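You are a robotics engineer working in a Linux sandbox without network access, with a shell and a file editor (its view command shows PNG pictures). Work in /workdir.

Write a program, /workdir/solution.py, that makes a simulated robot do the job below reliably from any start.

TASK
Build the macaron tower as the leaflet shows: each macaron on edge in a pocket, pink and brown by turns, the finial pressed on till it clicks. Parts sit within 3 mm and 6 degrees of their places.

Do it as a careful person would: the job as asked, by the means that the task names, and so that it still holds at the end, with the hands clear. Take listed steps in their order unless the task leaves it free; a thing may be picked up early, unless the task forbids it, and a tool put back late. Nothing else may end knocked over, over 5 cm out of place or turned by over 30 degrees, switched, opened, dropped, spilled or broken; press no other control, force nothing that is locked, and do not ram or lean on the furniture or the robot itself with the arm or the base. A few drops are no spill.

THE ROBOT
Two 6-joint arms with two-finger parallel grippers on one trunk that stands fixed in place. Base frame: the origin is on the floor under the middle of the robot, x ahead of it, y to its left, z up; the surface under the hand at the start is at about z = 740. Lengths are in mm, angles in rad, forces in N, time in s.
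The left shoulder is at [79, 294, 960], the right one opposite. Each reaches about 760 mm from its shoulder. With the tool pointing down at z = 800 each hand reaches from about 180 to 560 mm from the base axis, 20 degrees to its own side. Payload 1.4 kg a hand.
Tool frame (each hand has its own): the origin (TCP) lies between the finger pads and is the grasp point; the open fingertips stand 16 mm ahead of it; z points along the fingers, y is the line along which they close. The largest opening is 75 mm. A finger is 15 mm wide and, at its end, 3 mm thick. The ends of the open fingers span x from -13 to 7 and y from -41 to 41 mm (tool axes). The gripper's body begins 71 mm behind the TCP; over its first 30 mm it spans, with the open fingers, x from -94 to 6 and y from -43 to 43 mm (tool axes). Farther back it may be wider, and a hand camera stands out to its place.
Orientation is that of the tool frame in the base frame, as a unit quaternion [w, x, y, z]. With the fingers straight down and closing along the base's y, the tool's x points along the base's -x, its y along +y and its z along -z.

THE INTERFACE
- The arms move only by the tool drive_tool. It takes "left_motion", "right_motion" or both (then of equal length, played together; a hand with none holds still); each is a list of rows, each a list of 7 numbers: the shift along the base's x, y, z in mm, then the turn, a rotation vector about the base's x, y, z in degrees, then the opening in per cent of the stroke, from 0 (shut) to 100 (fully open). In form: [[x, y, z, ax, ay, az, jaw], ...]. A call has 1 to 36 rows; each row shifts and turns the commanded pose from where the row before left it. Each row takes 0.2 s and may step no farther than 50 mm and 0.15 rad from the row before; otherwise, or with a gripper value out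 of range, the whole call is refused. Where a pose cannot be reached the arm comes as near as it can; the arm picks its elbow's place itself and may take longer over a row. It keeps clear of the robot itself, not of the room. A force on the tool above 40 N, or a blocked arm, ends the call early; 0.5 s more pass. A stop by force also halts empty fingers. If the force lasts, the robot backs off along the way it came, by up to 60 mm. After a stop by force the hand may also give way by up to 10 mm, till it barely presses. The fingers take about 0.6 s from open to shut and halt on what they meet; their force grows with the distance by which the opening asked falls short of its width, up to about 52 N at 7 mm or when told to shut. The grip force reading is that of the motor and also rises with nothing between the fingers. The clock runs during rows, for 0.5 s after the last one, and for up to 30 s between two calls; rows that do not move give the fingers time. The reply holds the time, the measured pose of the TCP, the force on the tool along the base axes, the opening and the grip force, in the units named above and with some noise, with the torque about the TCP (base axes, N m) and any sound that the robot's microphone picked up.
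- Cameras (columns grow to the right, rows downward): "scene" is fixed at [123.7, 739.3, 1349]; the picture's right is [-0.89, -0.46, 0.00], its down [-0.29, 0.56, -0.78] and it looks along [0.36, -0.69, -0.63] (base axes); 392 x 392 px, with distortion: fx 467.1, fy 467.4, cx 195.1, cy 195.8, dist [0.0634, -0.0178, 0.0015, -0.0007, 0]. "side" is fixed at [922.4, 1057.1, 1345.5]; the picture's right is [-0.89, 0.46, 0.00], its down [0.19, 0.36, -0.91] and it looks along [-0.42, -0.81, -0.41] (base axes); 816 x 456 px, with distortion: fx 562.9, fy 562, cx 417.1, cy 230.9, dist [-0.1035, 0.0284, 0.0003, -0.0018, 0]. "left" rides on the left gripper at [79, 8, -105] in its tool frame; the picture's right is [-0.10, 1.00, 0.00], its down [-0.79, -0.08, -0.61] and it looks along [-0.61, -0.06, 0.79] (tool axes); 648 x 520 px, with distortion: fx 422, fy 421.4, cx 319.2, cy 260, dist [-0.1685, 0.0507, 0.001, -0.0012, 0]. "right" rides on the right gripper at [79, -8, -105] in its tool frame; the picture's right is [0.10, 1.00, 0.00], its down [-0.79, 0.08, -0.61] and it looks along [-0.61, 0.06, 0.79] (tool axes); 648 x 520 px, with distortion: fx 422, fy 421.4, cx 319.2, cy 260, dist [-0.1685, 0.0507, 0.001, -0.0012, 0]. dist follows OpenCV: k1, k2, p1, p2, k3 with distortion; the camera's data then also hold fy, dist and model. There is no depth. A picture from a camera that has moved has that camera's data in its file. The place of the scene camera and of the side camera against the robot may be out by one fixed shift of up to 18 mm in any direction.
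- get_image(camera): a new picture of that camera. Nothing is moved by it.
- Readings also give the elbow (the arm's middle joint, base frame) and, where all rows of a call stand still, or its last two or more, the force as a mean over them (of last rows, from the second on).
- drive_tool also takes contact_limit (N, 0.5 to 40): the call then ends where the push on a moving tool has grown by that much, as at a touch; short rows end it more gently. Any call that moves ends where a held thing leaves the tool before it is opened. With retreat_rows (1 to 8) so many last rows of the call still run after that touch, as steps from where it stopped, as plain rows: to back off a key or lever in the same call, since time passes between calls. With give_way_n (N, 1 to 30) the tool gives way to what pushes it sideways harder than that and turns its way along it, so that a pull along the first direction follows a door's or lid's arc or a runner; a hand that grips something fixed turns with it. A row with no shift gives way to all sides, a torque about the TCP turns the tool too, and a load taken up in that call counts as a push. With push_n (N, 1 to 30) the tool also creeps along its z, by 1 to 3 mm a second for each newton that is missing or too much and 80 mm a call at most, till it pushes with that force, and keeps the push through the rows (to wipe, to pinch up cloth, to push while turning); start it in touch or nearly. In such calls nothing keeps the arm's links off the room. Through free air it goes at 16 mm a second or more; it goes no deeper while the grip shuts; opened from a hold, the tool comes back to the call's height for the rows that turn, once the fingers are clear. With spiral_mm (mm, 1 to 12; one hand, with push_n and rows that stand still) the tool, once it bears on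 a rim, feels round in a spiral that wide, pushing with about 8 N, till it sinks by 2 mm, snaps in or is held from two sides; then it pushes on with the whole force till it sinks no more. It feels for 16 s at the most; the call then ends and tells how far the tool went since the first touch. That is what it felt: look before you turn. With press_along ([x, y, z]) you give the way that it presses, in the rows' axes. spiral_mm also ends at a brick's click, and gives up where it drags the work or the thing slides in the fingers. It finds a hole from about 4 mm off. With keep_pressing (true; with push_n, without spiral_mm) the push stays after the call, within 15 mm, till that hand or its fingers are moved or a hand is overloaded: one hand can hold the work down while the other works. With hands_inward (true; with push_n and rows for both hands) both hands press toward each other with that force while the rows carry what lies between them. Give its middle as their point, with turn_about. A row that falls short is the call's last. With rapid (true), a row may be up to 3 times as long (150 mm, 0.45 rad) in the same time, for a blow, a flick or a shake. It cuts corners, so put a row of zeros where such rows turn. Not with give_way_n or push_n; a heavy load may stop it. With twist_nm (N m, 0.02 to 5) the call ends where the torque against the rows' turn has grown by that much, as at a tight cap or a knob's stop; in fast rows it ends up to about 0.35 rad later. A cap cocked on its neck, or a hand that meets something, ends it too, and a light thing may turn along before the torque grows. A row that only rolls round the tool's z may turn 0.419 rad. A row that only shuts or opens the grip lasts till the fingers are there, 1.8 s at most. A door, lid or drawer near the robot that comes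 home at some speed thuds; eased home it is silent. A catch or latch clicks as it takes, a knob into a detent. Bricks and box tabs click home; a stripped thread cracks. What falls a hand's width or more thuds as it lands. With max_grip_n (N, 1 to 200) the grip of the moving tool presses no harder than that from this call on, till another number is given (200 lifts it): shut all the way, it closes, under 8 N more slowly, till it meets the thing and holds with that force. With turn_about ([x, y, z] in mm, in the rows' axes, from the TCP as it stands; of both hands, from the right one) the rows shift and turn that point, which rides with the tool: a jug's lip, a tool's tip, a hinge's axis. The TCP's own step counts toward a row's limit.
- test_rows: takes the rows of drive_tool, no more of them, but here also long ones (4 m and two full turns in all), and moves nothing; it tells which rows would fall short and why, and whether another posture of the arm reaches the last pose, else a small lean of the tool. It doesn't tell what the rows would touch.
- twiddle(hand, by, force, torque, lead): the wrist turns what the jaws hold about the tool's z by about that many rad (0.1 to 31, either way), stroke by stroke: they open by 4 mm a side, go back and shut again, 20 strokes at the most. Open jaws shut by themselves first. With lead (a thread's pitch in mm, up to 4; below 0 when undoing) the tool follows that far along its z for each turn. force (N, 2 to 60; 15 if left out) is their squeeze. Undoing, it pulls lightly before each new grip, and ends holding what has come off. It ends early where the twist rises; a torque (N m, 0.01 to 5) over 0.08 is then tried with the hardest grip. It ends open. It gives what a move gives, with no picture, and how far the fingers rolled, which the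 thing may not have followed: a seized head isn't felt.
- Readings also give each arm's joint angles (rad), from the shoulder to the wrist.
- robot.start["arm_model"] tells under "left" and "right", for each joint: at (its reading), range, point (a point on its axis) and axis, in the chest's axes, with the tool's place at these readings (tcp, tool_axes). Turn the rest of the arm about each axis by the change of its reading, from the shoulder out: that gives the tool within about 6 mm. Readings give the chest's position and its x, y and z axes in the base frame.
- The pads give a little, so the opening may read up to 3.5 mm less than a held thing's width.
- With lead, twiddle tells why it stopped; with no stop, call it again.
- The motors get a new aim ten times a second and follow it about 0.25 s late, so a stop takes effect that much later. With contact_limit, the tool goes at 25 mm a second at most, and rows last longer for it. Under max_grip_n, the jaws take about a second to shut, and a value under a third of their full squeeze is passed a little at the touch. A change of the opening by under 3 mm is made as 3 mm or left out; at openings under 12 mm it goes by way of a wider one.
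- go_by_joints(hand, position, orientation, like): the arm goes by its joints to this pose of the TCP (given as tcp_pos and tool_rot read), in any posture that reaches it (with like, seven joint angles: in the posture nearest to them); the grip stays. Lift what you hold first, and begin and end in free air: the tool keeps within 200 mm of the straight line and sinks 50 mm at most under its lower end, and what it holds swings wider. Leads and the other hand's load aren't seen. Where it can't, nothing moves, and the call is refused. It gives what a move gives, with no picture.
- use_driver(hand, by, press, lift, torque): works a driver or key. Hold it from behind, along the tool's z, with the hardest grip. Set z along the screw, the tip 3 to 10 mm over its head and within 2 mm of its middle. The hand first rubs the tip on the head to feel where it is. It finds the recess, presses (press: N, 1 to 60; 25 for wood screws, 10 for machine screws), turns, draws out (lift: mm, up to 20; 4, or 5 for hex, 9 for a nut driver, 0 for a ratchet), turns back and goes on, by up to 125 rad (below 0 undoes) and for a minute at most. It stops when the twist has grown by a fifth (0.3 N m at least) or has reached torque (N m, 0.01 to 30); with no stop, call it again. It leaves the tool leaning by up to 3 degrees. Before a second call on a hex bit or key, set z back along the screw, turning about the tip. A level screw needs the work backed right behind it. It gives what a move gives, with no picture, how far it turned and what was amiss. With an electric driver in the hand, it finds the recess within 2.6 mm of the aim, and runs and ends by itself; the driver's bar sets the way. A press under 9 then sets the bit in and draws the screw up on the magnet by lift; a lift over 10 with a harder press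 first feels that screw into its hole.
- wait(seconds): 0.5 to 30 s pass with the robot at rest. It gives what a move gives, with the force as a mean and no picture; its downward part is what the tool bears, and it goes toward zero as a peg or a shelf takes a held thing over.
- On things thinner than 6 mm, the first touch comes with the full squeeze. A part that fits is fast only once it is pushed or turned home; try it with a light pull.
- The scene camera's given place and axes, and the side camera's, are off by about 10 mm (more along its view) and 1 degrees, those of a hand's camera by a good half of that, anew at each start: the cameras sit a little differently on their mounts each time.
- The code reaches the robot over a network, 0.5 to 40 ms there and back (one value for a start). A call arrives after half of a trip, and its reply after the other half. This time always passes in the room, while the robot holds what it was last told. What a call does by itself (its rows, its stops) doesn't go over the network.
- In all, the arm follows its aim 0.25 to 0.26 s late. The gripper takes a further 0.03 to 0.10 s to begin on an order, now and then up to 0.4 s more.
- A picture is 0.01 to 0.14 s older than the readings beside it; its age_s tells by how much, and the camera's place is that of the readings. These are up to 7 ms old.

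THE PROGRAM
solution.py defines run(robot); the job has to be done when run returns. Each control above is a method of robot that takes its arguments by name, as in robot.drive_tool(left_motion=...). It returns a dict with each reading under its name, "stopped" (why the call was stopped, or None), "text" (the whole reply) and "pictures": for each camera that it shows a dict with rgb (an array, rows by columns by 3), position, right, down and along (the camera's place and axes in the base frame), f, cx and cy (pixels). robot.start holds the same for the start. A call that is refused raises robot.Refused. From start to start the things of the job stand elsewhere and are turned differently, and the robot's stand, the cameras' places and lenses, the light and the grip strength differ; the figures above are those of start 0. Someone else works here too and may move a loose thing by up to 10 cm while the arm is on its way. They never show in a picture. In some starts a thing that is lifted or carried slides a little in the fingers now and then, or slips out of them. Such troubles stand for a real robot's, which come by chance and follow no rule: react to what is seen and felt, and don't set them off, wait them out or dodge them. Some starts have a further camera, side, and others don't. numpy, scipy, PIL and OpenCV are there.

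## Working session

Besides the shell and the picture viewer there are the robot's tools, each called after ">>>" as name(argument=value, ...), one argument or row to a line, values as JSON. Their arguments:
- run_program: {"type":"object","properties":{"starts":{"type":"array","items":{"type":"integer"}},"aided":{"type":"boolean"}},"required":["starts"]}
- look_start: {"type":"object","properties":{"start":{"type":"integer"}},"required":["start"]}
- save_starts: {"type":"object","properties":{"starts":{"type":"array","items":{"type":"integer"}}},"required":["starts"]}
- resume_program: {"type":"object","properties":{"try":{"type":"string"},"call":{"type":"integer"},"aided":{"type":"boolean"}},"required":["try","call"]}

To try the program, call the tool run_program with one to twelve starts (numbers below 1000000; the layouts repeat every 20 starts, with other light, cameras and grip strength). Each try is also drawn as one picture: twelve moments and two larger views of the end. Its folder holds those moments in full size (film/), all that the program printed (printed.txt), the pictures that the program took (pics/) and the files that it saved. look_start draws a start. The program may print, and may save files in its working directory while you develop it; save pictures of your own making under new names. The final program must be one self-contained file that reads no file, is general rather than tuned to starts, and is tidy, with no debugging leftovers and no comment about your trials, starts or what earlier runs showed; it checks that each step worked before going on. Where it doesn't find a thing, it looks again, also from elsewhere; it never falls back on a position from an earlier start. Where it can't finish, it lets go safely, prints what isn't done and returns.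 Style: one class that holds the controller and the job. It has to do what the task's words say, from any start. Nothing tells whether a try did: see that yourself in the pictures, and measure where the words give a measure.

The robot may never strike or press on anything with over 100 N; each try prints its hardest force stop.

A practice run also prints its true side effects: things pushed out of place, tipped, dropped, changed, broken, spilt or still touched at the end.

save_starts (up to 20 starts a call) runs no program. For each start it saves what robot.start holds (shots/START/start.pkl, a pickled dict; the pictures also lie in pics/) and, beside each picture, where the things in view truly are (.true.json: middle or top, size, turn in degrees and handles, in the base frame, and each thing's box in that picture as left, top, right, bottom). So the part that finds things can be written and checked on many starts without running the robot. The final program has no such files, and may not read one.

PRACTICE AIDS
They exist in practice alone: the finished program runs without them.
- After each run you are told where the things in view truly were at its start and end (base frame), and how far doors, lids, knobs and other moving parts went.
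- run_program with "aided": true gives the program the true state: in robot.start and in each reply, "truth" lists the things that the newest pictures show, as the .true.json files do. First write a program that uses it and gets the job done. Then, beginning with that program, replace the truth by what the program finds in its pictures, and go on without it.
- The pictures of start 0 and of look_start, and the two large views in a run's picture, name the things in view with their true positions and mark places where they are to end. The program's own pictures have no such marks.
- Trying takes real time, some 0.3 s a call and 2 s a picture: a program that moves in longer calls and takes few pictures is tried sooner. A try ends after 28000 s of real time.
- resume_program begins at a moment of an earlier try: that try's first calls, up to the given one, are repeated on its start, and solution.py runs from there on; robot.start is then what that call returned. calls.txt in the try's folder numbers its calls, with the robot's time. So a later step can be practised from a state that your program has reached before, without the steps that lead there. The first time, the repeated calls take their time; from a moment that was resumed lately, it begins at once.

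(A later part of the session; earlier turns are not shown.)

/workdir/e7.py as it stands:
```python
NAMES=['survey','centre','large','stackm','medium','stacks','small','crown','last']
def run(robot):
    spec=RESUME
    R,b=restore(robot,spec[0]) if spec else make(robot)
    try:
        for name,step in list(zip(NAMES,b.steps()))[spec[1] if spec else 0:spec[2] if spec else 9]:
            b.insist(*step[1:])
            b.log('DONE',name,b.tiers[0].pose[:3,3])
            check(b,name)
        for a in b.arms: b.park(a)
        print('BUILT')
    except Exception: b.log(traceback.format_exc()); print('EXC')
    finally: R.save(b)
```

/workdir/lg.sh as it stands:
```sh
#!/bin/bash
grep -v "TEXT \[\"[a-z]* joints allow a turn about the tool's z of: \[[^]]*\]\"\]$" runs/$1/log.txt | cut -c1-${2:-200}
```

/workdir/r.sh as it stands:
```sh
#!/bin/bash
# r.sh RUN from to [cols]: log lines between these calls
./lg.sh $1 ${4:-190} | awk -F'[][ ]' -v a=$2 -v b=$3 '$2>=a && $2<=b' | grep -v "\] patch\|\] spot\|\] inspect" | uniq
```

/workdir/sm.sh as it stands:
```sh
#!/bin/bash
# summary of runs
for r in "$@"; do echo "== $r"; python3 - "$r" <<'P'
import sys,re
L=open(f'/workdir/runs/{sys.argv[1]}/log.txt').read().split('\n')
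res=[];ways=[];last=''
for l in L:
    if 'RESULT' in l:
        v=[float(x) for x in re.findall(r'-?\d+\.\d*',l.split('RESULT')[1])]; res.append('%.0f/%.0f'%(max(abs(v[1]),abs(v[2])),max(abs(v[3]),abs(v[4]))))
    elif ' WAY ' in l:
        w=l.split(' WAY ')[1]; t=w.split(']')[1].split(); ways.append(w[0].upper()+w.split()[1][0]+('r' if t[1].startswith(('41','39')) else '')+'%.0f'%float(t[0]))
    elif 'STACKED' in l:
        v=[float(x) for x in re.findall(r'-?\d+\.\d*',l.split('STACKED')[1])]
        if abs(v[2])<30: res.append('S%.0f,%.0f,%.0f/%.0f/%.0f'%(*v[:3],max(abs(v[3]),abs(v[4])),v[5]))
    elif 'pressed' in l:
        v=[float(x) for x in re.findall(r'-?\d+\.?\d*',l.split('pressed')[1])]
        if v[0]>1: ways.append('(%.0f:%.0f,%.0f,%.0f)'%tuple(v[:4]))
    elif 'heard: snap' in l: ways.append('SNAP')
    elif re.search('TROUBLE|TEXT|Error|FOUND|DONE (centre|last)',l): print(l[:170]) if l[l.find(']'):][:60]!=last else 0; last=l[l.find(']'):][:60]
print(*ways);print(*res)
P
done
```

>>> run_program(
  starts=[82,83,72,73,74,75,76,77,78,79,86,88],
)

```text
start 82: the program ran to its end; ended at 946 s after 523 calls; force stops 0; side effects: none; picture: runs/039_start82/film.png
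truly, at the start (base frame, mm): large tier middle [547.0, 40.0, 785.0], turned -98.0 degrees; pink macaron middle [362.0, 237.0, 765.0], turned -90.0 degrees; brown macaron middle [418.0, 236.0, 765.0], turned -90.0 degrees; pink macaron middle [363.0, 303.0, 765.0], turned -90.0 degrees; brown macaron middle [419.0, 302.0, 765.0], turned -90.0 degrees; pink macaron middle [363.0, 369.0, 765.0], turned -90.0 degrees; brown macaron middle [419.0, 368.0, 765.0], turned -90.0 degrees; pink macaron middle [364.0, 435.0, 765.0], turned -90.0 degrees; brown macaron middle [420.0, 434.0, 765.0], turned -90.0 degrees; medium tier middle [614.0, 313.0, 774.0], turned 69.0 degrees; green macaron middle [453.0, -275.0, 765.0], turned -84.0 degrees; green macaron middle [446.0, -209.0, 765.0], turned -84.0 degrees; green macaron middle [439.0, -144.0, 765.0], turned -84.0 degrees; green macaron middle [398.0, -281.0, 765.0], turned -84.0 degrees; green macaron middle [390.0, -215.0, 765.0], turned -84.0 degrees; green macaron middle [383.0, -150.0, 765.0], turned -84.0 degrees
truly, at the end (base frame, mm): large tier middle [427.0, 29.0, 785.0], turned -111.0 degrees; pink macaron middle [454.0, 100.0, 787.0], turned -21.0 degrees; brown macaron middle [458.0, -39.0, 787.0], turned -156.0 degrees; pink macaron middle [357.0, 57.0, 787.0], turned 71.0 degrees; brown macaron middle [495.0, 63.0, 787.0], turned 115.0 degrees; pink macaron middle [402.0, -41.0, 787.0], turned 159.0 degrees; brown macaron middle [394.0, 99.0, 787.0], turned -156.0 degrees; pink macaron middle [498.0, 5.0, 787.0], turned -111.0 degrees; brown macaron middle [357.0, -3.0, 787.0], turned -65.0 degrees; medium tier middle [427.0, 29.0, 852.0], turned 7.0 degrees; green macaron middle [376.0, 50.0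, 843.0], turned 67.0 degrees; green macaron middle [480.0, 7.0, 843.0], turned -113.0 degrees; green macaron middle [421.0, 86.0, 843.0], turned -173.0 degrees; green macaron middle [383.0, -5.0, 843.0], turned -53.0 degrees; green macaron middle [432.0, -27.0, 843.0], turned -173.0 degrees; green macaron middle [471.0, 64.0, 843.0], turned -53.0 degrees
BUILT

start 83: the program ran to its end; ended at 932 s after 528 calls; force stops 0; side effects: none; picture: runs/039_start83/film.png
truly, at the start (base frame, mm): large tier middle [452.0, 101.0, 785.0], turned -75.0 degrees; pink macaron middle [348.0, 285.0, 765.0], turned -91.0 degrees; brown macaron middle [404.0, 284.0, 765.0], turned -91.0 degrees; pink macaron middle [348.0, 351.0, 765.0], turned -91.0 degrees; brown macaron middle [404.0, 350.0, 765.0], turned -91.0 degrees; pink macaron middle [349.0, 417.0, 765.0], turned -91.0 degrees; brown macaron middle [405.0, 416.0, 765.0], turned -91.0 degrees; pink macaron middle [350.0, 483.0, 765.0], turned -91.0 degrees; brown macaron middle [406.0, 482.0, 765.0], turned -91.0 degrees; medium tier middle [543.0, 345.0, 774.0], turned -95.0 degrees; green macaron middle [418.0, -205.0, 765.0], turned -89.0 degrees; green macaron middle [417.0, -139.0, 765.0], turned -89.0 degrees; green macaron middle [415.0, -73.0, 765.0], turned -89.0 degrees; green macaron middle [362.0, -207.0, 765.0], turned -89.0 degrees; green macaron middle [361.0, -141.0, 765.0], turned -89.0 degrees; green macaron middle [359.0, -75.0, 765.0], turned -89.0 degrees
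truly, at the end (base frame, mm): large tier middle [401.0, 81.0, 785.0], turned -75.0 degrees; pink macaron middle [326.0, 62.0, 787.0], turned 105.0 degrees; brown macaron middle [333.0, 119.0, 787.0], turned -120.0 degrees; pink macaron middle [474.0, 99.0, 787.0], turned 105.0 degrees; brown macaron middle [467.0, 43.0, 787.0], turned -120.0 degrees; pink macaron middle [422.0, 9.0, 787.0], turned -165.0 degrees; brown macaron middle [363.0, 16.0, 787.0], turned 150.0 degrees; pink macaron middle [380.0, 154.0, 787.0], turned -165.0 degrees; brown macaron middle [439.0, 145.0, 787.0], turned -30.0 degrees; medium tier middle [400.0, 81.0, 852.0], turned 164.0 degrees; green macaron middle [386.0, 26.0, 843.0], turned 163.0 degrees; green macaron middle [440.0, 42.0, 843.0], turned -136.0 degrees; green macaron middle [360.0, 121.0, 843.0], turned 44.0 degrees; green macaron middle [347.0, 69.0, 843.0], turned -76.0 degrees; green macaron middle [417.0, 135.0, 843.0], turned -16.0 degrees; green macaron middle [454.0, 95.0, 843.0], turned -76.0 degrees
BUILT

start 72: the program ran to its end; ended at 1119 s after 456 calls; force stops 0; side effects: none; picture: runs/039_start72/film.png
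truly, at the start (base frame, mm): large tier middle [394.0, 86.0, 785.0], turned -172.0 degrees; pink macaron middle [211.0, 279.0, 765.0], turned -85.0 degrees; brown macaron middle [267.0, 284.0, 765.0], turned -85.0 degrees; pink macaron middle [206.0, 345.0, 765.0], turned -85.0 degrees; brown macaron middle [261.0, 350.0, 765.0], turned -85.0 degrees; pink macaron middle [200.0, 411.0, 765.0], turned -85.0 degrees; brown macaron middle [256.0, 416.0, 765.0], turned -85.0 degrees; pink macaron middle [194.0, 477.0, 765.0], turned -85.0 degrees; brown macaron middle [250.0, 481.0, 765.0], turned -85.0 degrees; medium tier middle [432.0, 385.0, 774.0], turned -33.0 degrees; green macaron middle [270.0, -223.0, 765.0], turned -92.0 degrees; green macaron middle [273.0, -158.0, 765.0], turned -92.0 degrees; green macaron middle [276.0, -92.0, 765.0], turned -92.0 degrees; green macaron middle [214.0, -221.0, 765.0], turned -92.0 degrees; green macaron middle [217.0, -155.0, 765.0], turned -92.0 degrees; green macaron middle [220.0, -89.0, 765.0], turned -92.0 degrees
truly, at the end (base frame, mm): large tier middle [327.0, 76.0, 785.0], turned -173.0 degrees; pink macaron middle [337.0, 1.0, 787.0], turned -173.0 degrees; brown macaron middle [386.0, 30.0, 787.0], turned -128.0 degrees; pink macaron middle [402.0, 86.0, 787.0], turned -83.0 degrees; brown macaron middle [280.0, 18.0, 787.0], turned 142.0 degrees; pink macaron middle [251.0, 66.0, 787.0], turned -83.0 degrees; brown macaron middle [373.0, 136.0, 787.0], turned -38.0 degrees; pink macaron middle [317.0, 151.0, 787.0], turned -173.0 degrees; brown macaron middle [267.0, 124.0, 787.0], turned -127.0 degrees; medium tier middle [326.0, 76.0, 852.0], turned -83.0 degrees; green macaron middle [383.0,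 81.0, 843.0], turned -83.0 degrees; green macaron middle [295.0, 122.0, 843.0], turned 36.0 degrees; green macaron middle [359.0, 31.0, 843.0], turned 37.0 degrees; green macaron middle [163.0, -217.0, 751.0], turned -94.0 degrees; green macaron middle [304.0, 24.0, 843.0], turned -23.0 degrees; green macaron middle [350.0, 127.0, 843.0], turned -23.0 degrees
EXC

start 73: the program ran to its end; ended at 1051 s after 558 calls; force stops 0; side effects: none; picture: runs/039_start73/film.png
truly, at the start (base frame, mm): large tier middle [462.0, -101.0, 785.0], turned -89.0 degrees; pink macaron middle [319.0, 66.0, 765.0], turned -85.0 degrees; brown macaron middle [375.0, 71.0, 765.0], turned -85.0 degrees; pink macaron middle [313.0, 131.0, 765.0], turned -85.0 degrees; brown macaron middle [369.0, 137.0, 765.0], turned -85.0 degrees; pink macaron middle [307.0, 197.0, 765.0], turned -85.0 degrees; brown macaron middle [362.0, 202.0, 765.0], turned -85.0 degrees; pink macaron middle [300.0, 263.0, 765.0], turned -85.0 degrees; brown macaron middle [356.0, 268.0, 765.0], turned -85.0 degrees; medium tier middle [523.0, 158.0, 774.0], turned 161.0 degrees; green macaron middle [347.0, -423.0, 765.0], turned -93.0 degrees; green macaron middle [350.0, -357.0, 765.0], turned -93.0 degrees; green macaron middle [353.0, -291.0, 765.0], turned -93.0 degrees; green macaron middle [291.0, -420.0, 765.0], turned -93.0 degrees; green macaron middle [294.0, -354.0, 765.0], turned -93.0 degrees; green macaron middle [297.0, -288.0, 765.0], turned -93.0 degrees
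truly, at the end (base frame, mm): large tier middle [371.0, -91.0, 785.0], turned -88.0 degrees; pink macaron middle [447.0, -91.0, 787.0], turned -89.0 degrees; brown macaron middle [421.0, -35.0, 787.0], turned 136.0 degrees; pink macaron middle [375.0, -167.0, 787.0], turned -179.0 degrees; brown macaron middle [426.0, -145.0, 787.0], turned -133.0 degrees; pink macaron middle [295.0, -94.0, 787.0], turned -88.0 degrees; brown macaron middle [315.0, -38.0, 787.0], turned -133.0 degrees; pink macaron middle [370.0, -15.0, 787.0], turned 2.0 degrees; brown macaron middle [317.0, -144.0, 787.0], turned -43.0 degrees; medium tier middle [371.0, -90.0, 852.0], turned 122.0 degrees; green macaron middle [323.0, -64.0, 843.0], turned 62.0 degrees; green macaron middle [420.0, -118.0, 843.0], turned 62.0 degrees; green macaron middle [368.0, -33.0, 843.0], turned -178.0 degrees; green macaron middle [417.0, -61.0, 843.0], turned 122.0 degrees; green macaron middle [325.0, -121.0, 843.0], turned 122.0 degrees; green macaron middle [371.0, -146.0, 843.0], turned -178.0 degrees
BUILT

start 74: the program ran to its end; ended at 902 s after 515 calls; force stops 0; side effects: none; picture: runs/039_start74/film.png
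truly, at the start (base frame, mm): large tier middle [362.0, -7.0, 785.0], turned 84.0 degrees; pink macaron middle [234.0, 190.0, 765.0], turned -84.0 degrees; brown macaron middle [289.0, 196.0, 765.0], turned -84.0 degrees; pink macaron middle [227.0, 255.0, 765.0], turned -84.0 degrees; brown macaron middle [282.0, 261.0, 765.0], turned -84.0 degrees; pink macaron middle [220.0, 321.0, 765.0], turned -84.0 degrees; brown macaron middle [275.0, 327.0, 765.0], turned -84.0 degrees; pink macaron middle [212.0, 387.0, 765.0], turned -84.0 degrees; brown macaron middle [268.0, 393.0, 765.0], turned -84.0 degrees; medium tier middle [437.0, 223.0, 774.0], turned 96.0 degrees; green macaron middle [279.0, -306.0, 765.0], turned -92.0 degrees; green macaron middle [282.0, -241.0, 765.0], turned -92.0 degrees; green macaron middle [284.0, -175.0, 765.0], turned -92.0 degrees; green macaron middle [223.0, -304.0, 765.0], turned -92.0 degrees; green macaron middle [226.0, -239.0, 765.0], turned -92.0 degrees; green macaron middle [228.0, -173.0, 765.0], turned -92.0 degrees
truly, at the end (base frame, mm): large tier middle [354.0, -10.0, 785.0], turned 83.0 degrees; pink macaron middle [429.0, -21.0, 787.0], turned -97.0 degrees; brown macaron middle [294.0, -57.0, 787.0], turned 127.0 degrees; pink macaron middle [278.0, -1.0, 787.0], turned -97.0 degrees; brown macaron middle [415.0, 35.0, 787.0], turned -52.0 degrees; pink macaron middle [364.0, 66.0, 787.0], turned 173.0 degrees; brown macaron middle [306.0, 50.0, 787.0], turned -142.0 degrees; pink macaron middle [346.0, -84.0, 787.0], turned 172.0 degrees; brown macaron middle [401.0, -70.0, 787.0], turned 38.0 degrees; medium tier middle [354.0, -10.0, 852.0], turned 21.0 degrees; green macaron middle [389.0, 35.0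, 843.0], turned 141.0 degrees; green macaron middle [333.0, 43.0, 843.0], turned -157.0 degrees; green macaron middle [298.0, -2.0, 843.0], turned -97.0 degrees; green macaron middle [374.0, -62.0, 843.0], turned -158.0 degrees; green macaron middle [410.0, -16.0, 843.0], turned -98.0 degrees; green macaron middle [317.0, -53.0, 843.0], turned -38.0 degrees
BUILT

start 75: the program ran to its end; ended at 1106 s after 615 calls; force stops 0; side effects: none; picture: runs/039_start75/film.png
truly, at the start (base frame, mm): large tier middle [454.0, 60.0, 785.0], turned -91.0 degrees; pink macaron middle [323.0, 210.0, 765.0], turned -88.0 degrees; brown macaron middle [379.0, 212.0, 765.0], turned -88.0 degrees; pink macaron middle [321.0, 276.0, 765.0], turned -88.0 degrees; brown macaron middle [377.0, 278.0, 765.0], turned -88.0 degrees; pink macaron middle [319.0, 342.0, 765.0], turned -88.0 degrees; brown macaron middle [375.0, 344.0, 765.0], turned -88.0 degrees; pink macaron middle [317.0, 408.0, 765.0], turned -88.0 degrees; brown macaron middle [373.0, 410.0, 765.0], turned -88.0 degrees; medium tier middle [554.0, 286.0, 774.0], turned -107.0 degrees; green macaron middle [357.0, -263.0, 765.0], turned -89.0 degrees; green macaron middle [356.0, -197.0, 765.0], turned -89.0 degrees; green macaron middle [355.0, -131.0, 765.0], turned -89.0 degrees; green macaron middle [301.0, -264.0, 765.0], turned -89.0 degrees; green macaron middle [300.0, -198.0, 765.0], turned -89.0 degrees; green macaron middle [299.0, -132.0, 765.0], turned -89.0 degrees
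truly, at the end (base frame, mm): large tier middle [371.0, 44.0, 785.0], turned -106.0 degrees; pink macaron middle [437.0, 81.0, 787.0], turned -60.0 degrees; brown macaron middle [444.0, 21.0, 787.0], turned 74.0 degrees; pink macaron middle [304.0, 8.0, 787.0], turned -61.0 degrees; brown macaron middle [349.0, -28.0, 787.0], turned -16.0 degrees; pink macaron middle [335.0, 110.0, 787.0], turned -151.0 degrees; brown macaron middle [299.0, 66.0, 787.0], turned 73.0 degrees; pink macaron middle [409.0, -21.0, 787.0], turned 29.0 degrees; brown macaron middle [391.0, 117.0, 787.0], turned 164.0 degrees; medium tier middle [372.0, 44.0, 852.0], turned -60.0 degrees; green macaron middle [372.0, -13.0, 843.0], turned 179.0 degrees; green macaron middle [322.0, 71.0, 843.0], turned -120.0 degrees; green macaron middle [420.0, 73.0, 843.0], turned -60.0 degrees; green macaron middle [322.0, 18.0, 843.0], turned 120.0 degrees; green macaron middle [372.0, 101.0, 843.0], turned 0.0 degrees; green macaron middle [419.0, 13.0, 843.0], turned 60.0 degrees
BUILT

start 76: the program ran to its end; ended at 895 s after 517 calls; force stops 0; side effects: none; picture: runs/039_start76/film.png
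truly, at the start (base frame, mm): large tier middle [486.0, 163.0, 785.0], turned 174.0 degrees; pink macaron middle [276.0, 272.0, 765.0], turned -82.0 degrees; brown macaron middle [331.0, 280.0, 765.0], turned -82.0 degrees; pink macaron middle [267.0, 337.0, 765.0], turned -82.0 degrees; brown macaron middle [322.0, 345.0, 765.0], turned -82.0 degrees; pink macaron middle [258.0, 403.0, 765.0], turned -82.0 degrees; brown macaron middle [313.0, 410.0, 765.0], turned -82.0 degrees; pink macaron middle [249.0, 468.0, 765.0], turned -82.0 degrees; brown macaron middle [304.0, 476.0, 765.0], turned -82.0 degrees; medium tier middle [518.0, 430.0, 774.0], turned -177.0 degrees; green macaron middle [340.0, -146.0, 765.0], turned -85.0 degrees; green macaron middle [335.0, -80.0, 765.0], turned -85.0 degrees; green macaron middle [330.0, -15.0, 765.0], turned -85.0 degrees; green macaron middle [284.0, -151.0, 765.0], turned -85.0 degrees; green macaron middle [279.0, -85.0, 765.0], turned -85.0 degrees; green macaron middle [274.0, -19.0, 765.0], turned -85.0 degrees
truly, at the end (base frame, mm): large tier middle [434.0, 155.0, 785.0], turned 168.0 degrees; pink macaron middle [369.0, 114.0, 787.0], turned -56.0 degrees; brown macaron middle [450.0, 230.0, 787.0], turned 168.0 degrees; pink macaron middle [497.0, 195.0, 787.0], turned 123.0 degrees; brown macaron middle [419.0, 82.0, 787.0], turned 168.0 degrees; pink macaron middle [477.0, 94.0, 787.0], turned -147.0 degrees; brown macaron middle [359.0, 170.0, 787.0], turned 79.0 degrees; pink macaron middle [392.0, 218.0, 787.0], turned -147.0 degrees; brown macaron middle [508.0, 142.0, 787.0], turned -102.0 degrees; medium tier middle [434.0, 155.0, 852.0], turned -117.0 degrees; green macaron middle [431.0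, 211.0, 843.0], turned 3.0 degrees; green macaron middle [383.0, 179.0, 843.0], turned 64.0 degrees; green macaron middle [437.0, 100.0, 843.0], turned 3.0 degrees; green macaron middle [386.0, 127.0, 843.0], turned -57.0 degrees; green macaron middle [484.0, 127.0, 843.0], turned -117.0 degrees; green macaron middle [482.0, 185.0, 843.0], turned -56.0 degrees
BUILT

start 77: the program ran to its end; ended at 1078 s after 570 calls; force stops 0; side effects: none; picture: runs/039_start77/film.png
truly, at the start (base frame, mm): large tier middle [493.0, 31.0, 785.0], turned -91.0 degrees; pink macaron middle [285.0, 156.0, 765.0], turned -87.0 degrees; brown macaron middle [341.0, 159.0, 765.0], turned -87.0 degrees; pink macaron middle [282.0, 222.0, 765.0], turned -87.0 degrees; brown macaron middle [338.0, 225.0, 765.0], turned -87.0 degrees; pink macaron middle [279.0, 288.0, 765.0], turned -87.0 degrees; brown macaron middle [335.0, 291.0, 765.0], turned -87.0 degrees; pink macaron middle [276.0, 354.0, 765.0], turned -87.0 degrees; brown macaron middle [332.0, 357.0, 765.0], turned -87.0 degrees; medium tier middle [510.0, 301.0, 774.0], turned 94.0 degrees; green macaron middle [320.0, -275.0, 765.0], turned -89.0 degrees; green macaron middle [319.0, -209.0, 765.0], turned -89.0 degrees; green macaron middle [318.0, -143.0, 765.0], turned -89.0 degrees; green macaron middle [264.0, -276.0, 765.0], turned -89.0 degrees; green macaron middle [263.0, -210.0, 765.0], turned -89.0 degrees; green macaron middle [262.0, -144.0, 765.0], turned -89.0 degrees
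truly, at the end (base frame, mm): large tier middle [417.0, 20.0, 785.0], turned -88.0 degrees; pink macaron middle [471.0, -34.0, 787.0], turned -134.0 degrees; brown macaron middle [414.0, 95.0, 787.0], turned -179.0 degrees; pink macaron middle [365.0, -37.0, 787.0], turned -44.0 degrees; brown macaron middle [418.0, -57.0, 787.0], turned -178.0 degrees; pink macaron middle [360.0, 71.0, 787.0], turned 48.0 degrees; brown macaron middle [492.0, 20.0, 787.0], turned 92.0 degrees; pink macaron middle [470.0, 73.0, 787.0], turned 137.0 degrees; brown macaron middle [341.0, 17.0, 787.0], turned -88.0 degrees; medium tier middle [417.0, 20.0, 852.0], turned -165.0 degrees; green macaron middle [364.0, 35.0, 843.0], turned -97.0 degrees; green macaron middle [378.0, -19.0, 843.0], turned 135.0 degrees; green macaron middle [456.0, 59.0, 843.0], turned -45.0 degrees; green macaron middle [430.0, -35.0, 843.0], turned -165.0 degrees; green macaron middle [402.0, 74.0, 843.0], turned -165.0 degrees; green macaron middle [472.0, 4.0, 843.0], turned 75.0 degrees
BUILT

start 78: the program ran to its end; ended at 943 s after 562 calls; force stops 0; side effects: none; picture: runs/039_start78/film.png
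truly, at the start (base frame, mm): large tier middle [313.0, 45.0, 785.0], turned 91.0 degrees; pink macaron middle [225.0, 217.0, 765.0], turned -92.0 degrees; brown macaron middle [281.0, 215.0, 765.0], turned -92.0 degrees; pink macaron middle [228.0, 283.0, 765.0], turned -92.0 degrees; brown macaron middle [284.0, 281.0, 765.0], turned -92.0 degrees; pink macaron middle [230.0, 349.0, 765.0], turned -92.0 degrees; brown macaron middle [286.0, 347.0, 765.0], turned -92.0 degrees; pink macaron middle [233.0, 415.0, 765.0], turned -92.0 degrees; brown macaron middle [289.0, 413.0, 765.0], turned -92.0 degrees; medium tier middle [430.0, 313.0, 774.0], turned 88.0 degrees; green macaron middle [300.0, -319.0, 765.0], turned -80.0 degrees; green macaron middle [289.0, -254.0, 765.0], turned -80.0 degrees; green macaron middle [278.0, -189.0, 765.0], turned -80.0 degrees; green macaron middle [245.0, -329.0, 765.0], turned -80.0 degrees; green macaron middle [234.0, -264.0, 765.0], turned -80.0 degrees; green macaron middle [222.0, -199.0, 765.0], turned -80.0 degrees
truly, at the end (base frame, mm): large tier middle [313.0, 1.0, 785.0], turned 85.0 degrees; pink macaron middle [255.0, -48.0, 787.0], turned -50.0 degrees; brown macaron middle [388.0, -8.0, 787.0], turned -95.0 degrees; pink macaron middle [362.0, -57.0, 787.0], turned -141.0 degrees; brown macaron middle [307.0, -74.0, 787.0], turned 175.0 degrees; pink macaron middle [265.0, 59.0, 787.0], turned -141.0 degrees; brown macaron middle [320.0, 78.0, 787.0], turned 174.0 degrees; pink macaron middle [371.0, 49.0, 787.0], turned 129.0 degrees; brown macaron middle [238.0, 10.0, 787.0], turned 85.0 degrees; medium tier middle [313.0, 1.0, 852.0], turned 99.0 degrees; green macaron middle [291.0, -50.0, 843.0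], turned -21.0 degrees; green macaron middle [331.0, 54.0, 843.0], turned 158.0 degrees; green macaron middle [276.0, 45.0, 843.0], turned -141.0 degrees; green macaron middle [368.0, 8.0, 843.0], turned 99.0 degrees; green macaron middle [349.0, -41.0, 843.0], turned 39.0 degrees; small tier middle [312.0, 1.0, 908.0], turned -142.0 degrees
BUILT

start 79: the program ran to its end; ended at 982 s after 556 calls; force stops 0; side effects: none; picture: runs/039_start79/film.png
truly, at the start (base frame, mm): large tier middle [478.0, -43.0, 785.0], turned -97.0 degrees; pink macaron middle [352.0, 148.0, 765.0], turned -95.0 degrees; brown macaron middle [407.0, 144.0, 765.0], turned -95.0 degrees; pink macaron middle [357.0, 214.0, 765.0], turned -95.0 degrees; brown macaron middle [413.0, 210.0, 765.0], turned -95.0 degrees; pink macaron middle [362.0, 280.0, 765.0], turned -95.0 degrees; brown macaron middle [418.0, 275.0, 765.0], turned -95.0 degrees; pink macaron middle [367.0, 346.0, 765.0], turned -95.0 degrees; brown macaron middle [423.0, 341.0, 765.0], turned -95.0 degrees; medium tier middle [595.0, 225.0, 774.0], turned 31.0 degrees; green macaron middle [424.0, -375.0, 765.0], turned -84.0 degrees; green macaron middle [416.0, -309.0, 765.0], turned -84.0 degrees; green macaron middle [409.0, -244.0, 765.0], turned -84.0 degrees; green macaron middle [368.0, -381.0, 765.0], turned -84.0 degrees; green macaron middle [361.0, -315.0, 765.0], turned -84.0 degrees; green macaron middle [354.0, -250.0, 765.0], turned -84.0 degrees
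truly, at the end (base frame, mm): large tier middle [426.0, -27.0, 785.0], turned -85.0 degrees; pink macaron middle [419.0, 49.0, 787.0], turned -176.0 degrees; brown macaron middle [484.0, -75.0, 787.0], turned -130.0 degrees; pink macaron middle [433.0, -104.0, 787.0], turned 5.0 degrees; brown macaron middle [367.0, 22.0, 787.0], turned -130.0 degrees; pink macaron middle [501.0, -23.0, 787.0], turned 95.0 degrees; brown macaron middle [376.0, -86.0, 787.0], turned -40.0 degrees; pink macaron middle [351.0, -36.0, 787.0], turned 95.0 degrees; brown macaron middle [473.0, 31.0, 787.0], turned 140.0 degrees; medium tier middle [426.0, -28.0, 852.0], turned 125.0 degrees; green macaron middle [380.0, -58.0, 843.0], turned 125.0 degrees; green macaron middle [375.0, -2.0, 843.0], turned 65.0 degrees; green macaron middle [470.0, 5.0, 843.0], turned -55.0 degrees; green macaron middle [430.0, -84.0, 843.0], turned 5.0 degrees; green macaron middle [419.0, 28.0, 843.0], turned 5.0 degrees; green macaron middle [475.0, -52.0, 843.0], turned -115.0 degrees
BUILT

start 86: the program ran to its end; ended at 1097 s after 628 calls; force stops 0; side effects: none; picture: runs/039_start86/film.png
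truly, at the start (base frame, mm): large tier middle [566.0, -49.0, 785.0], turned -87.0 degrees; pink macaron middle [355.0, 124.0, 765.0], turned -89.0 degrees; brown macaron middle [411.0, 125.0, 765.0], turned -89.0 degrees; pink macaron middle [354.0, 190.0, 765.0], turned -89.0 degrees; brown macaron middle [410.0, 191.0, 765.0], turned -89.0 degrees; pink macaron middle [353.0, 256.0, 765.0], turned -89.0 degrees; brown macaron middle [409.0, 257.0, 765.0], turned -89.0 degrees; pink macaron middle [351.0, 322.0, 765.0], turned -89.0 degrees; brown macaron middle [407.0, 323.0, 765.0], turned -89.0 degrees; medium tier middle [565.0, 217.0, 774.0], turned 102.0 degrees; green macaron middle [448.0, -379.0, 765.0], turned -79.0 degrees; green macaron middle [435.0, -314.0, 765.0], turned -79.0 degrees; green macaron middle [423.0, -249.0, 765.0], turned -79.0 degrees; green macaron middle [393.0, -390.0, 765.0], turned -79.0 degrees; green macaron middle [380.0, -325.0, 765.0], turned -79.0 degrees; green macaron middle [368.0, -260.0, 765.0], turned -79.0 degrees
truly, at the end (base frame, mm): large tier middle [425.0, -35.0, 785.0], turned -90.0 degrees; pink macaron middle [479.0, 17.0, 787.0], turned -45.0 degrees; brown macaron middle [425.0, 41.0, 787.0], turned 0.0 degrees; pink macaron middle [478.0, -90.0, 787.0], turned -135.0 degrees; brown macaron middle [500.0, -38.0, 787.0], turned -90.0 degrees; pink macaron middle [370.0, 19.0, 787.0], turned 45.0 degrees; brown macaron middle [349.0, -33.0, 787.0], turned -90.0 degrees; pink macaron middle [370.0, -87.0, 787.0], turned -45.0 degrees; brown macaron middle [424.0, -111.0, 787.0], turned 1.0 degrees; medium tier middle [425.0, -35.0, 852.0], turned 75.0 degrees; green macaron middle [386.0, -76.0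, 843.0], turned -45.0 degrees; green macaron middle [478.0, -52.0, 843.0], turned 75.0 degrees; green macaron middle [371.0, -23.0, 843.0], turned 75.0 degrees; green macaron middle [466.0, 2.0, 843.0], turned 134.0 degrees; green macaron middle [413.0, 21.0, 843.0], turned 15.0 degrees; small tier middle [425.0, -35.0, 908.0], turned 134.0 degrees
BUILT

start 88: the program ran to its end; ended at 960 s after 526 calls; force stops 0; side effects: none; picture: runs/039_start88/film.png
truly, at the start (base frame, mm): large tier middle [475.0, 110.0, 785.0], turned -90.0 degrees; pink macaron middle [291.0, 265.0, 765.0], turned -92.0 degrees; brown macaron middle [347.0, 264.0, 765.0], turned -92.0 degrees; pink macaron middle [293.0, 331.0, 765.0], turned -92.0 degrees; brown macaron middle [349.0, 330.0, 765.0], turned -92.0 degrees; pink macaron middle [294.0, 397.0, 765.0], turned -92.0 degrees; brown macaron middle [350.0, 396.0, 765.0], turned -92.0 degrees; pink macaron middle [296.0, 463.0, 765.0], turned -92.0 degrees; brown macaron middle [352.0, 462.0, 765.0], turned -92.0 degrees; medium tier middle [552.0, 339.0, 774.0], turned -112.0 degrees; green macaron middle [383.0, -206.0, 765.0], turned -90.0 degrees; green macaron middle [383.0, -140.0, 765.0], turned -90.0 degrees; green macaron middle [384.0, -74.0, 765.0], turned -90.0 degrees; green macaron middle [327.0, -206.0, 765.0], turned -90.0 degrees; green macaron middle [327.0, -140.0, 765.0], turned -90.0 degrees; green macaron middle [328.0, -74.0, 765.0], turned -90.0 degrees
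truly, at the end (base frame, mm): large tier middle [362.0, 88.0, 785.0], turned -105.0 degrees; pink macaron middle [326.0, 154.0, 787.0], turned 30.0 degrees; brown macaron middle [382.0, 162.0, 787.0], turned 165.0 degrees; pink macaron middle [429.0, 126.0, 787.0], turned 119.0 degrees; brown macaron middle [289.0, 109.0, 787.0], turned 75.0 degrees; pink macaron middle [400.0, 22.0, 787.0], turned -151.0 degrees; brown macaron middle [343.0, 15.0, 787.0], turned 164.0 degrees; pink macaron middle [295.0, 50.0, 787.0], turned 119.0 degrees; brown macaron middle [435.0, 69.0, 787.0], turned 75.0 degrees; medium tier middle [363.0, 88.0, 852.0], turned 89.0 degrees; green macaron middle [333.0, 40.0, 843.0], turned 149.0 degrees; green macaron middle [392.0, 137.0, 843.0], turned -31.0 degrees; green macaron middle [335.0, 135.0, 843.0], turned 29.0 degrees; green macaron middle [308.0, 90.0, 843.0], turned -91.0 degrees; green macaron middle [420.0, 85.0, 843.0], turned -91.0 degrees; green macaron middle [388.0, 39.0, 843.0], turned 29.0 degrees
BUILT
```

```bash
cd /workdir; ls -la runs/039_start72 | head -20; ./sm.sh 039_start72 039_start77 | cut -c1-400; ./r.sh 039_start77 235 380 150 | grep "WAY\|RESULT\|took\|held\|TROUB" | sed 's/  */ /g' | cut -c1-110
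```

```text
total 66724
drwxr-xr-x   4 agent agent     4096 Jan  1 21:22 .
drwxr-xr-x 121 agent agent     4096 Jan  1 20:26 ..
-rw-r--r--   1 agent agent    10234 Jan  1  1970 calls.txt
-rw-r--r--   1 agent agent  1032502 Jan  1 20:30 ck_centre_60.pkl
-rw-r--r--   1 agent agent  1032543 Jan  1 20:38 ck_large_224.pkl
-rw-r--r--   1 agent agent  1030387 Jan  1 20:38 ck_overm_234.pkl
-rw-r--r--   1 agent agent  1032548 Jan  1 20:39 ck_stackm_246.pkl
-rw-r--r--   1 agent agent  1030639 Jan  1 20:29 ck_survey_49.pkl
drwxr-xr-x   2 agent agent     4096 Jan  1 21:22 film
-rw-r--r--   1 agent agent  1108492 Jan  1  1970 film.png
-rw-r--r--   1 agent agent    19557 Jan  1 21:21 log.txt
drwxr-xr-x   2 agent agent    12288 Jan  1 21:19 pics
-rw-r--r--   1 agent agent        4 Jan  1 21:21 printed.txt
-rw-r--r--   1 agent agent 61872224 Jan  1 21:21 rec.pkl
-rw-r--r--   1 agent agent   100221 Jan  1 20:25 solution.py
== 039_start72
[49 p22 110s] FOUND 18 [array([398.57, 148.46, 767.5 ]), array([431.34, 385.24, 745.5 ]), array([ 462.24, -102.3 ,  745.5 ]), array([ 528.27, -222.99,  753.2 ])] 741.50
[60 p24 145s] DONE centre [322.99  74.36 769.89]
[336 p78 593s] TEXT ['stopped in row 7 (right hand): the held thing left the tool; the commanded pose is now the measured one']
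[336 p78 593s] TROUBLE the right arm was stopped: stopped in row 7 (right hand): the held thing left the tool; the commanded pose is now the measured one
[359 p85 660s] TROUBLE the left hand doesn't get down to the green macaron
[393 p95 760s] TROUBLE no hand can bring a green macaron to its place
    raise RuntimeError(f"no hand can bring a {things[0].name} to its place")
RuntimeError: no hand can bring a green macaron to its place
Ll0 Lpr4 Lpr4 Lpr4 Lpr7 Lb1 Lb1 Lbr4 Lbr5 Lm0 (7:2,0,-0) Lg0 Lg1 Lgr3 Rg2 Rgr8 Lgr6 Rgr8
1/1 0/1 0/0 0/0 3/1 1/1 0/0 2/0 1/1 0/1 0/1 0/1 2/1 0/1 1/2 1/1 S1,0,0/0/-0 0/1 3/0 2/0 2/2 0/1
== 039_start77
[49 p22 111s] FOUND 18 [array([501.96,  37.11, 766.15]), array([581.16, 359.46, 744.15]), array([ 542.63, -177.06,  744.15]), array([ 645.04, -311.23,  748.95])] 740.15
[60 p24 146s] DONE centre [422.62  22.98 768.49]
[406 p91 710s] TEXT ['right hand out of reach, approached as far as the arm can: row 13 (row 13: joint 6 at its end (1 is at the shoulder); short by 5.0 mm and 0.035 rad)
[492 p108 871s] TEXT ['stopped in row 6 (right hand): the held thing left the tool; the commanded pose is now the measured one']
[492 p108 871s] TROUBLE the right arm was stopped: stopped in row 6 (right hand): the held thing left the tool; the commanded pose is now the measured one
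[569 p124 1073s] DONE last [430.71  22.02 769.81]
Ll1 Rp3 Lb2 Lbr7 Lbr5 Lbr5 Lp1 Lp0 Lp0 Lm2 (7:1,0,11) (7:-1,2,11) (7:-1,2,-1) Lg2 Lg3 Rg2 Rg1 Rg1 Rg0 Rs4 (7:1,-1,-0) Ryr4 Ry4 Ry3 Rf13 Rf13 Lf12 Lf8 (7:-0,-0,1) (15:1,-2,-1) (30:0,0,-8) (15:0,-0,-2) SNAP (30:-4,4,-9)
2/1 1/0 1/1 1/1 1/1 3/1 2/2 1/1 2/0 2/5 1/1 1/3 0/3 3/1 3/1 2/1 S1,-1,1/0/0 1/1 1/0 0/0 1/1 2/0 1/0 2/3 1/0 1/2 3/0 1/1 0/1 S0,-1,-0/0/-1 3/2 4/0 0/1 3/1 2/5 1/0 3/0 3/1
[235 p58 434s] took medium tier [ 1.04 0.15 0.15 -0.07 0.04 -0.07] 20.80 60.40
[238 p59 446s] held medium tier 105 0.99 [ 1.33 0.06 -0.11 -0.14 0.14 0.08] 20.80
[242 p60 452s] held medium tier 105 0.99 [ 0.02 -0.02 -0.08 0.04 -0.04 0.02] 20.80
[251 p61 461s] held medium tier 104 0.99 [ 0. -0.02 0.04 0.02 -0.04 0.02] 20.80
[260 p62 470s] held medium tier 105 0.99 [-0. 0. -0.07 -0.01 -0.04 -0.02] 20.80
[269 p63 480s] WAY left green macaron [ 274.35 -142.6 764.49] 1.99 22.00 [ 1.12 0.98 1.19 0.77 1.44 -0.41] [0.
[276 p64 493s] took green macaron [ 0.43 -1.04 -0.97 -0.25 -0.08 0.08] 21.30 2.80
[278 p65 501s] held green macaron 46 0.98 [-0.45 -0.09 0.59 0.08 -1.45 0.45] 21.30
[282 p66 505s] held green macaron 42 0.93 [ 0.15 0.03 -0.1 -0.26 -0.6 -0.21] 21.30
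[289 p67 511s] RESULT [-0.16 -1.17 0.36] [ 0.72 -0.27]
[289 p67 511s] WAY left green macaron [ 330.63 -141.17 764.75] 2.56 22.00 [ 1.02 1.11 0.93 0.91 1.42 -0.51] [ 
[298 p68 531s] took green macaron [ 0.7 -0.3 -2.2 -0.04 -0.13 0.05] 21.30 4.50
[300 p69 536s] held green macaron 49 0.98 [ 0.17 -0.16 8.2 -0.34 0.14 0.15] 21.30
[304 p70 540s] held green macaron 46 0.91 [ 0.15 0.08 -0.27 -0.12 -0.59 -0.07] 21.30
[311 p71 547s] RESULT [-0.26 0.35 -0.61] [-0.27 -0.25]
[311 p71 547s] WAY right green macaron [ 275.79 -208.8 765.67] 2.24 22.00 [ 0.55 0.32 2.38 0.52 1.58 -0.98] [0
[319 p72 567s] took green macaron [-0.27 0.01 -1.21 0.08 0.05 0.35] 21.30 5.20
[321 p73 574s] held green macaron 42 0.95 [-0.75 0.18 0.71 0.04 -1.16 -0.35] 21.30
[325 p74 578s] held green macaron 38 0.86 [ 0.07 0.02 -0.09 -0.2 0.62 -0.25] 21.30
[332 p75 585s] RESULT [-0.59 -0.34 0.25] [ 0.38 -0.2 ]
[332 p75 585s] WAY right green macaron [ 277.15 -274.82 763.4 ] 0.88 22.00 [ 0.3 0.24 2.51 0.46 1.59 -1.22] [0
[339 p76 600s] took green macaron [ 0.37 1.52 -0.21 0.07 -0.06 0.17] 20.80 5.80
[341 p77 607s] held green macaron 43 0.93 [-1.99 0.32 0.49 -0.38 0.97 -0.46] 20.80
[345 p78 611s] held green macaron 41 0.93 [ 0.08 -0.01 -0.07 -0.57 0.27 -0.52] 20.80
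[352 p79 617s] RESULT [-1.56 -0.64 -0.09] [ 0.52 -0.87]
[352 p79 617s] WAY right green macaron [ 333.49 -273.62 763.57] 0.69 22.00 [ 0.24 0.41 2.26 0.56 1.58 -1.28] [
[359 p80 630s] took green macaron [-0.51 -0.65 -1.68 0.04 0.16 -0.22] 21.30 3.20
[361 p81 637s] held green macaron 42 0.95 [ 0.03 0.12 0.75 0.23 -0.02 0.08] 21.30
[365 p82 641s] held green macaron 44 0.96 [-0.07 0.03 0.02 -0.07 -0.08 -0.06] 21.30
[372 p83 647s] RESULT [ 0.27 -2.46 -0.58] [ 0.46 -0.16]
[372 p83 647s] WAY right green macaron [ 332.61 -207.89 763.02] 0.20 22.00 [ 0.46 0.45 2.18 0.57 1.59 -1.06] [
[379 p84 659s] took green macaron [ 0.63 1.24 -0.19 0.02 0.03 0.12] 21.30 5.30
```

```bash
cd /workdir; ls; wc -l src/*; cat mk.sh go.sh
```

```text
an5.py
an6.py
core.py
dbg.py
dev.py
dr.sh
e10.py
e11.py
e5.py
e6.py
e7.py
e8.py
e9.py
ed.py
fit2.py
fit4.py
go.sh
kin.py
lay.py
lg.sh
lib0.py
m.py
mk.sh
off.py
old
pics
pl.py
r.sh
replay.py
rows.py
runs
sh.py
shots
sm.sh
solution.py
src
start0
t1.py
t10.py
t11.py
t12.py
t13.py
t14.py
t15.py
t16.py
t17.py
t18.py
t19.py
t2.py
t20.py
t21.py
t22.py
t23.py
t24.py
t25.py
t26.py
t27.py
t28.py
t29.py
t3.py
t30.py
t31.py
t32.py
t33.py
t4.py
t40.py
t41.py
t42.py
t43.py
t44.py
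t45.py
t46.py
t47.py
t48.py
t49.py
t5.py
t50.py
t51.py
t52.py
t53.py
t54.py
t55.py
t56.py
t6.py
t60.py
t61.py
t62.py
t63.py
t64.py
t65.py
t66.py
t67.py
t68.py
t69.py
t7.py
t70.py
t71.py
t72.py
t73.py
t74.py
t75.py
t76.py
t77.py
t8.py
t9.py
v
vis0.py
  137 src/00_head.py
   54 src/10_const.py
   92 src/20_arm.py
  123 src/30_move.py
  272 src/40_see.py
   36 src/45_outline.py
  254 src/50_find.py
  157 src/60_calib.py
  150 src/70_plan.py
  114 src/75_handle.py
  248 src/80_job.py
    4 src/90_run.py
 1641 total
#!/bin/bash
# usage: mk.sh [extra files]  -> solution.py ; core.py is the class alone (for offline work)
cd /workdir; cat src/[0-8]*.py > core.py
if [ $# -gt 0 ]; then cat core.py "$@" > solution.py; else cat src/*.py > solution.py; fi
python3 -c "import ast;ast.parse(open('solution.py').read())"
#!/bin/bash
# usage: go.sh ['RUN/ck.pkl',from,to]
cd /workdir; echo "RESUME=${1:-None}" > v/resume.py; ./mk.sh dev.py v/resume.py e7.py
```

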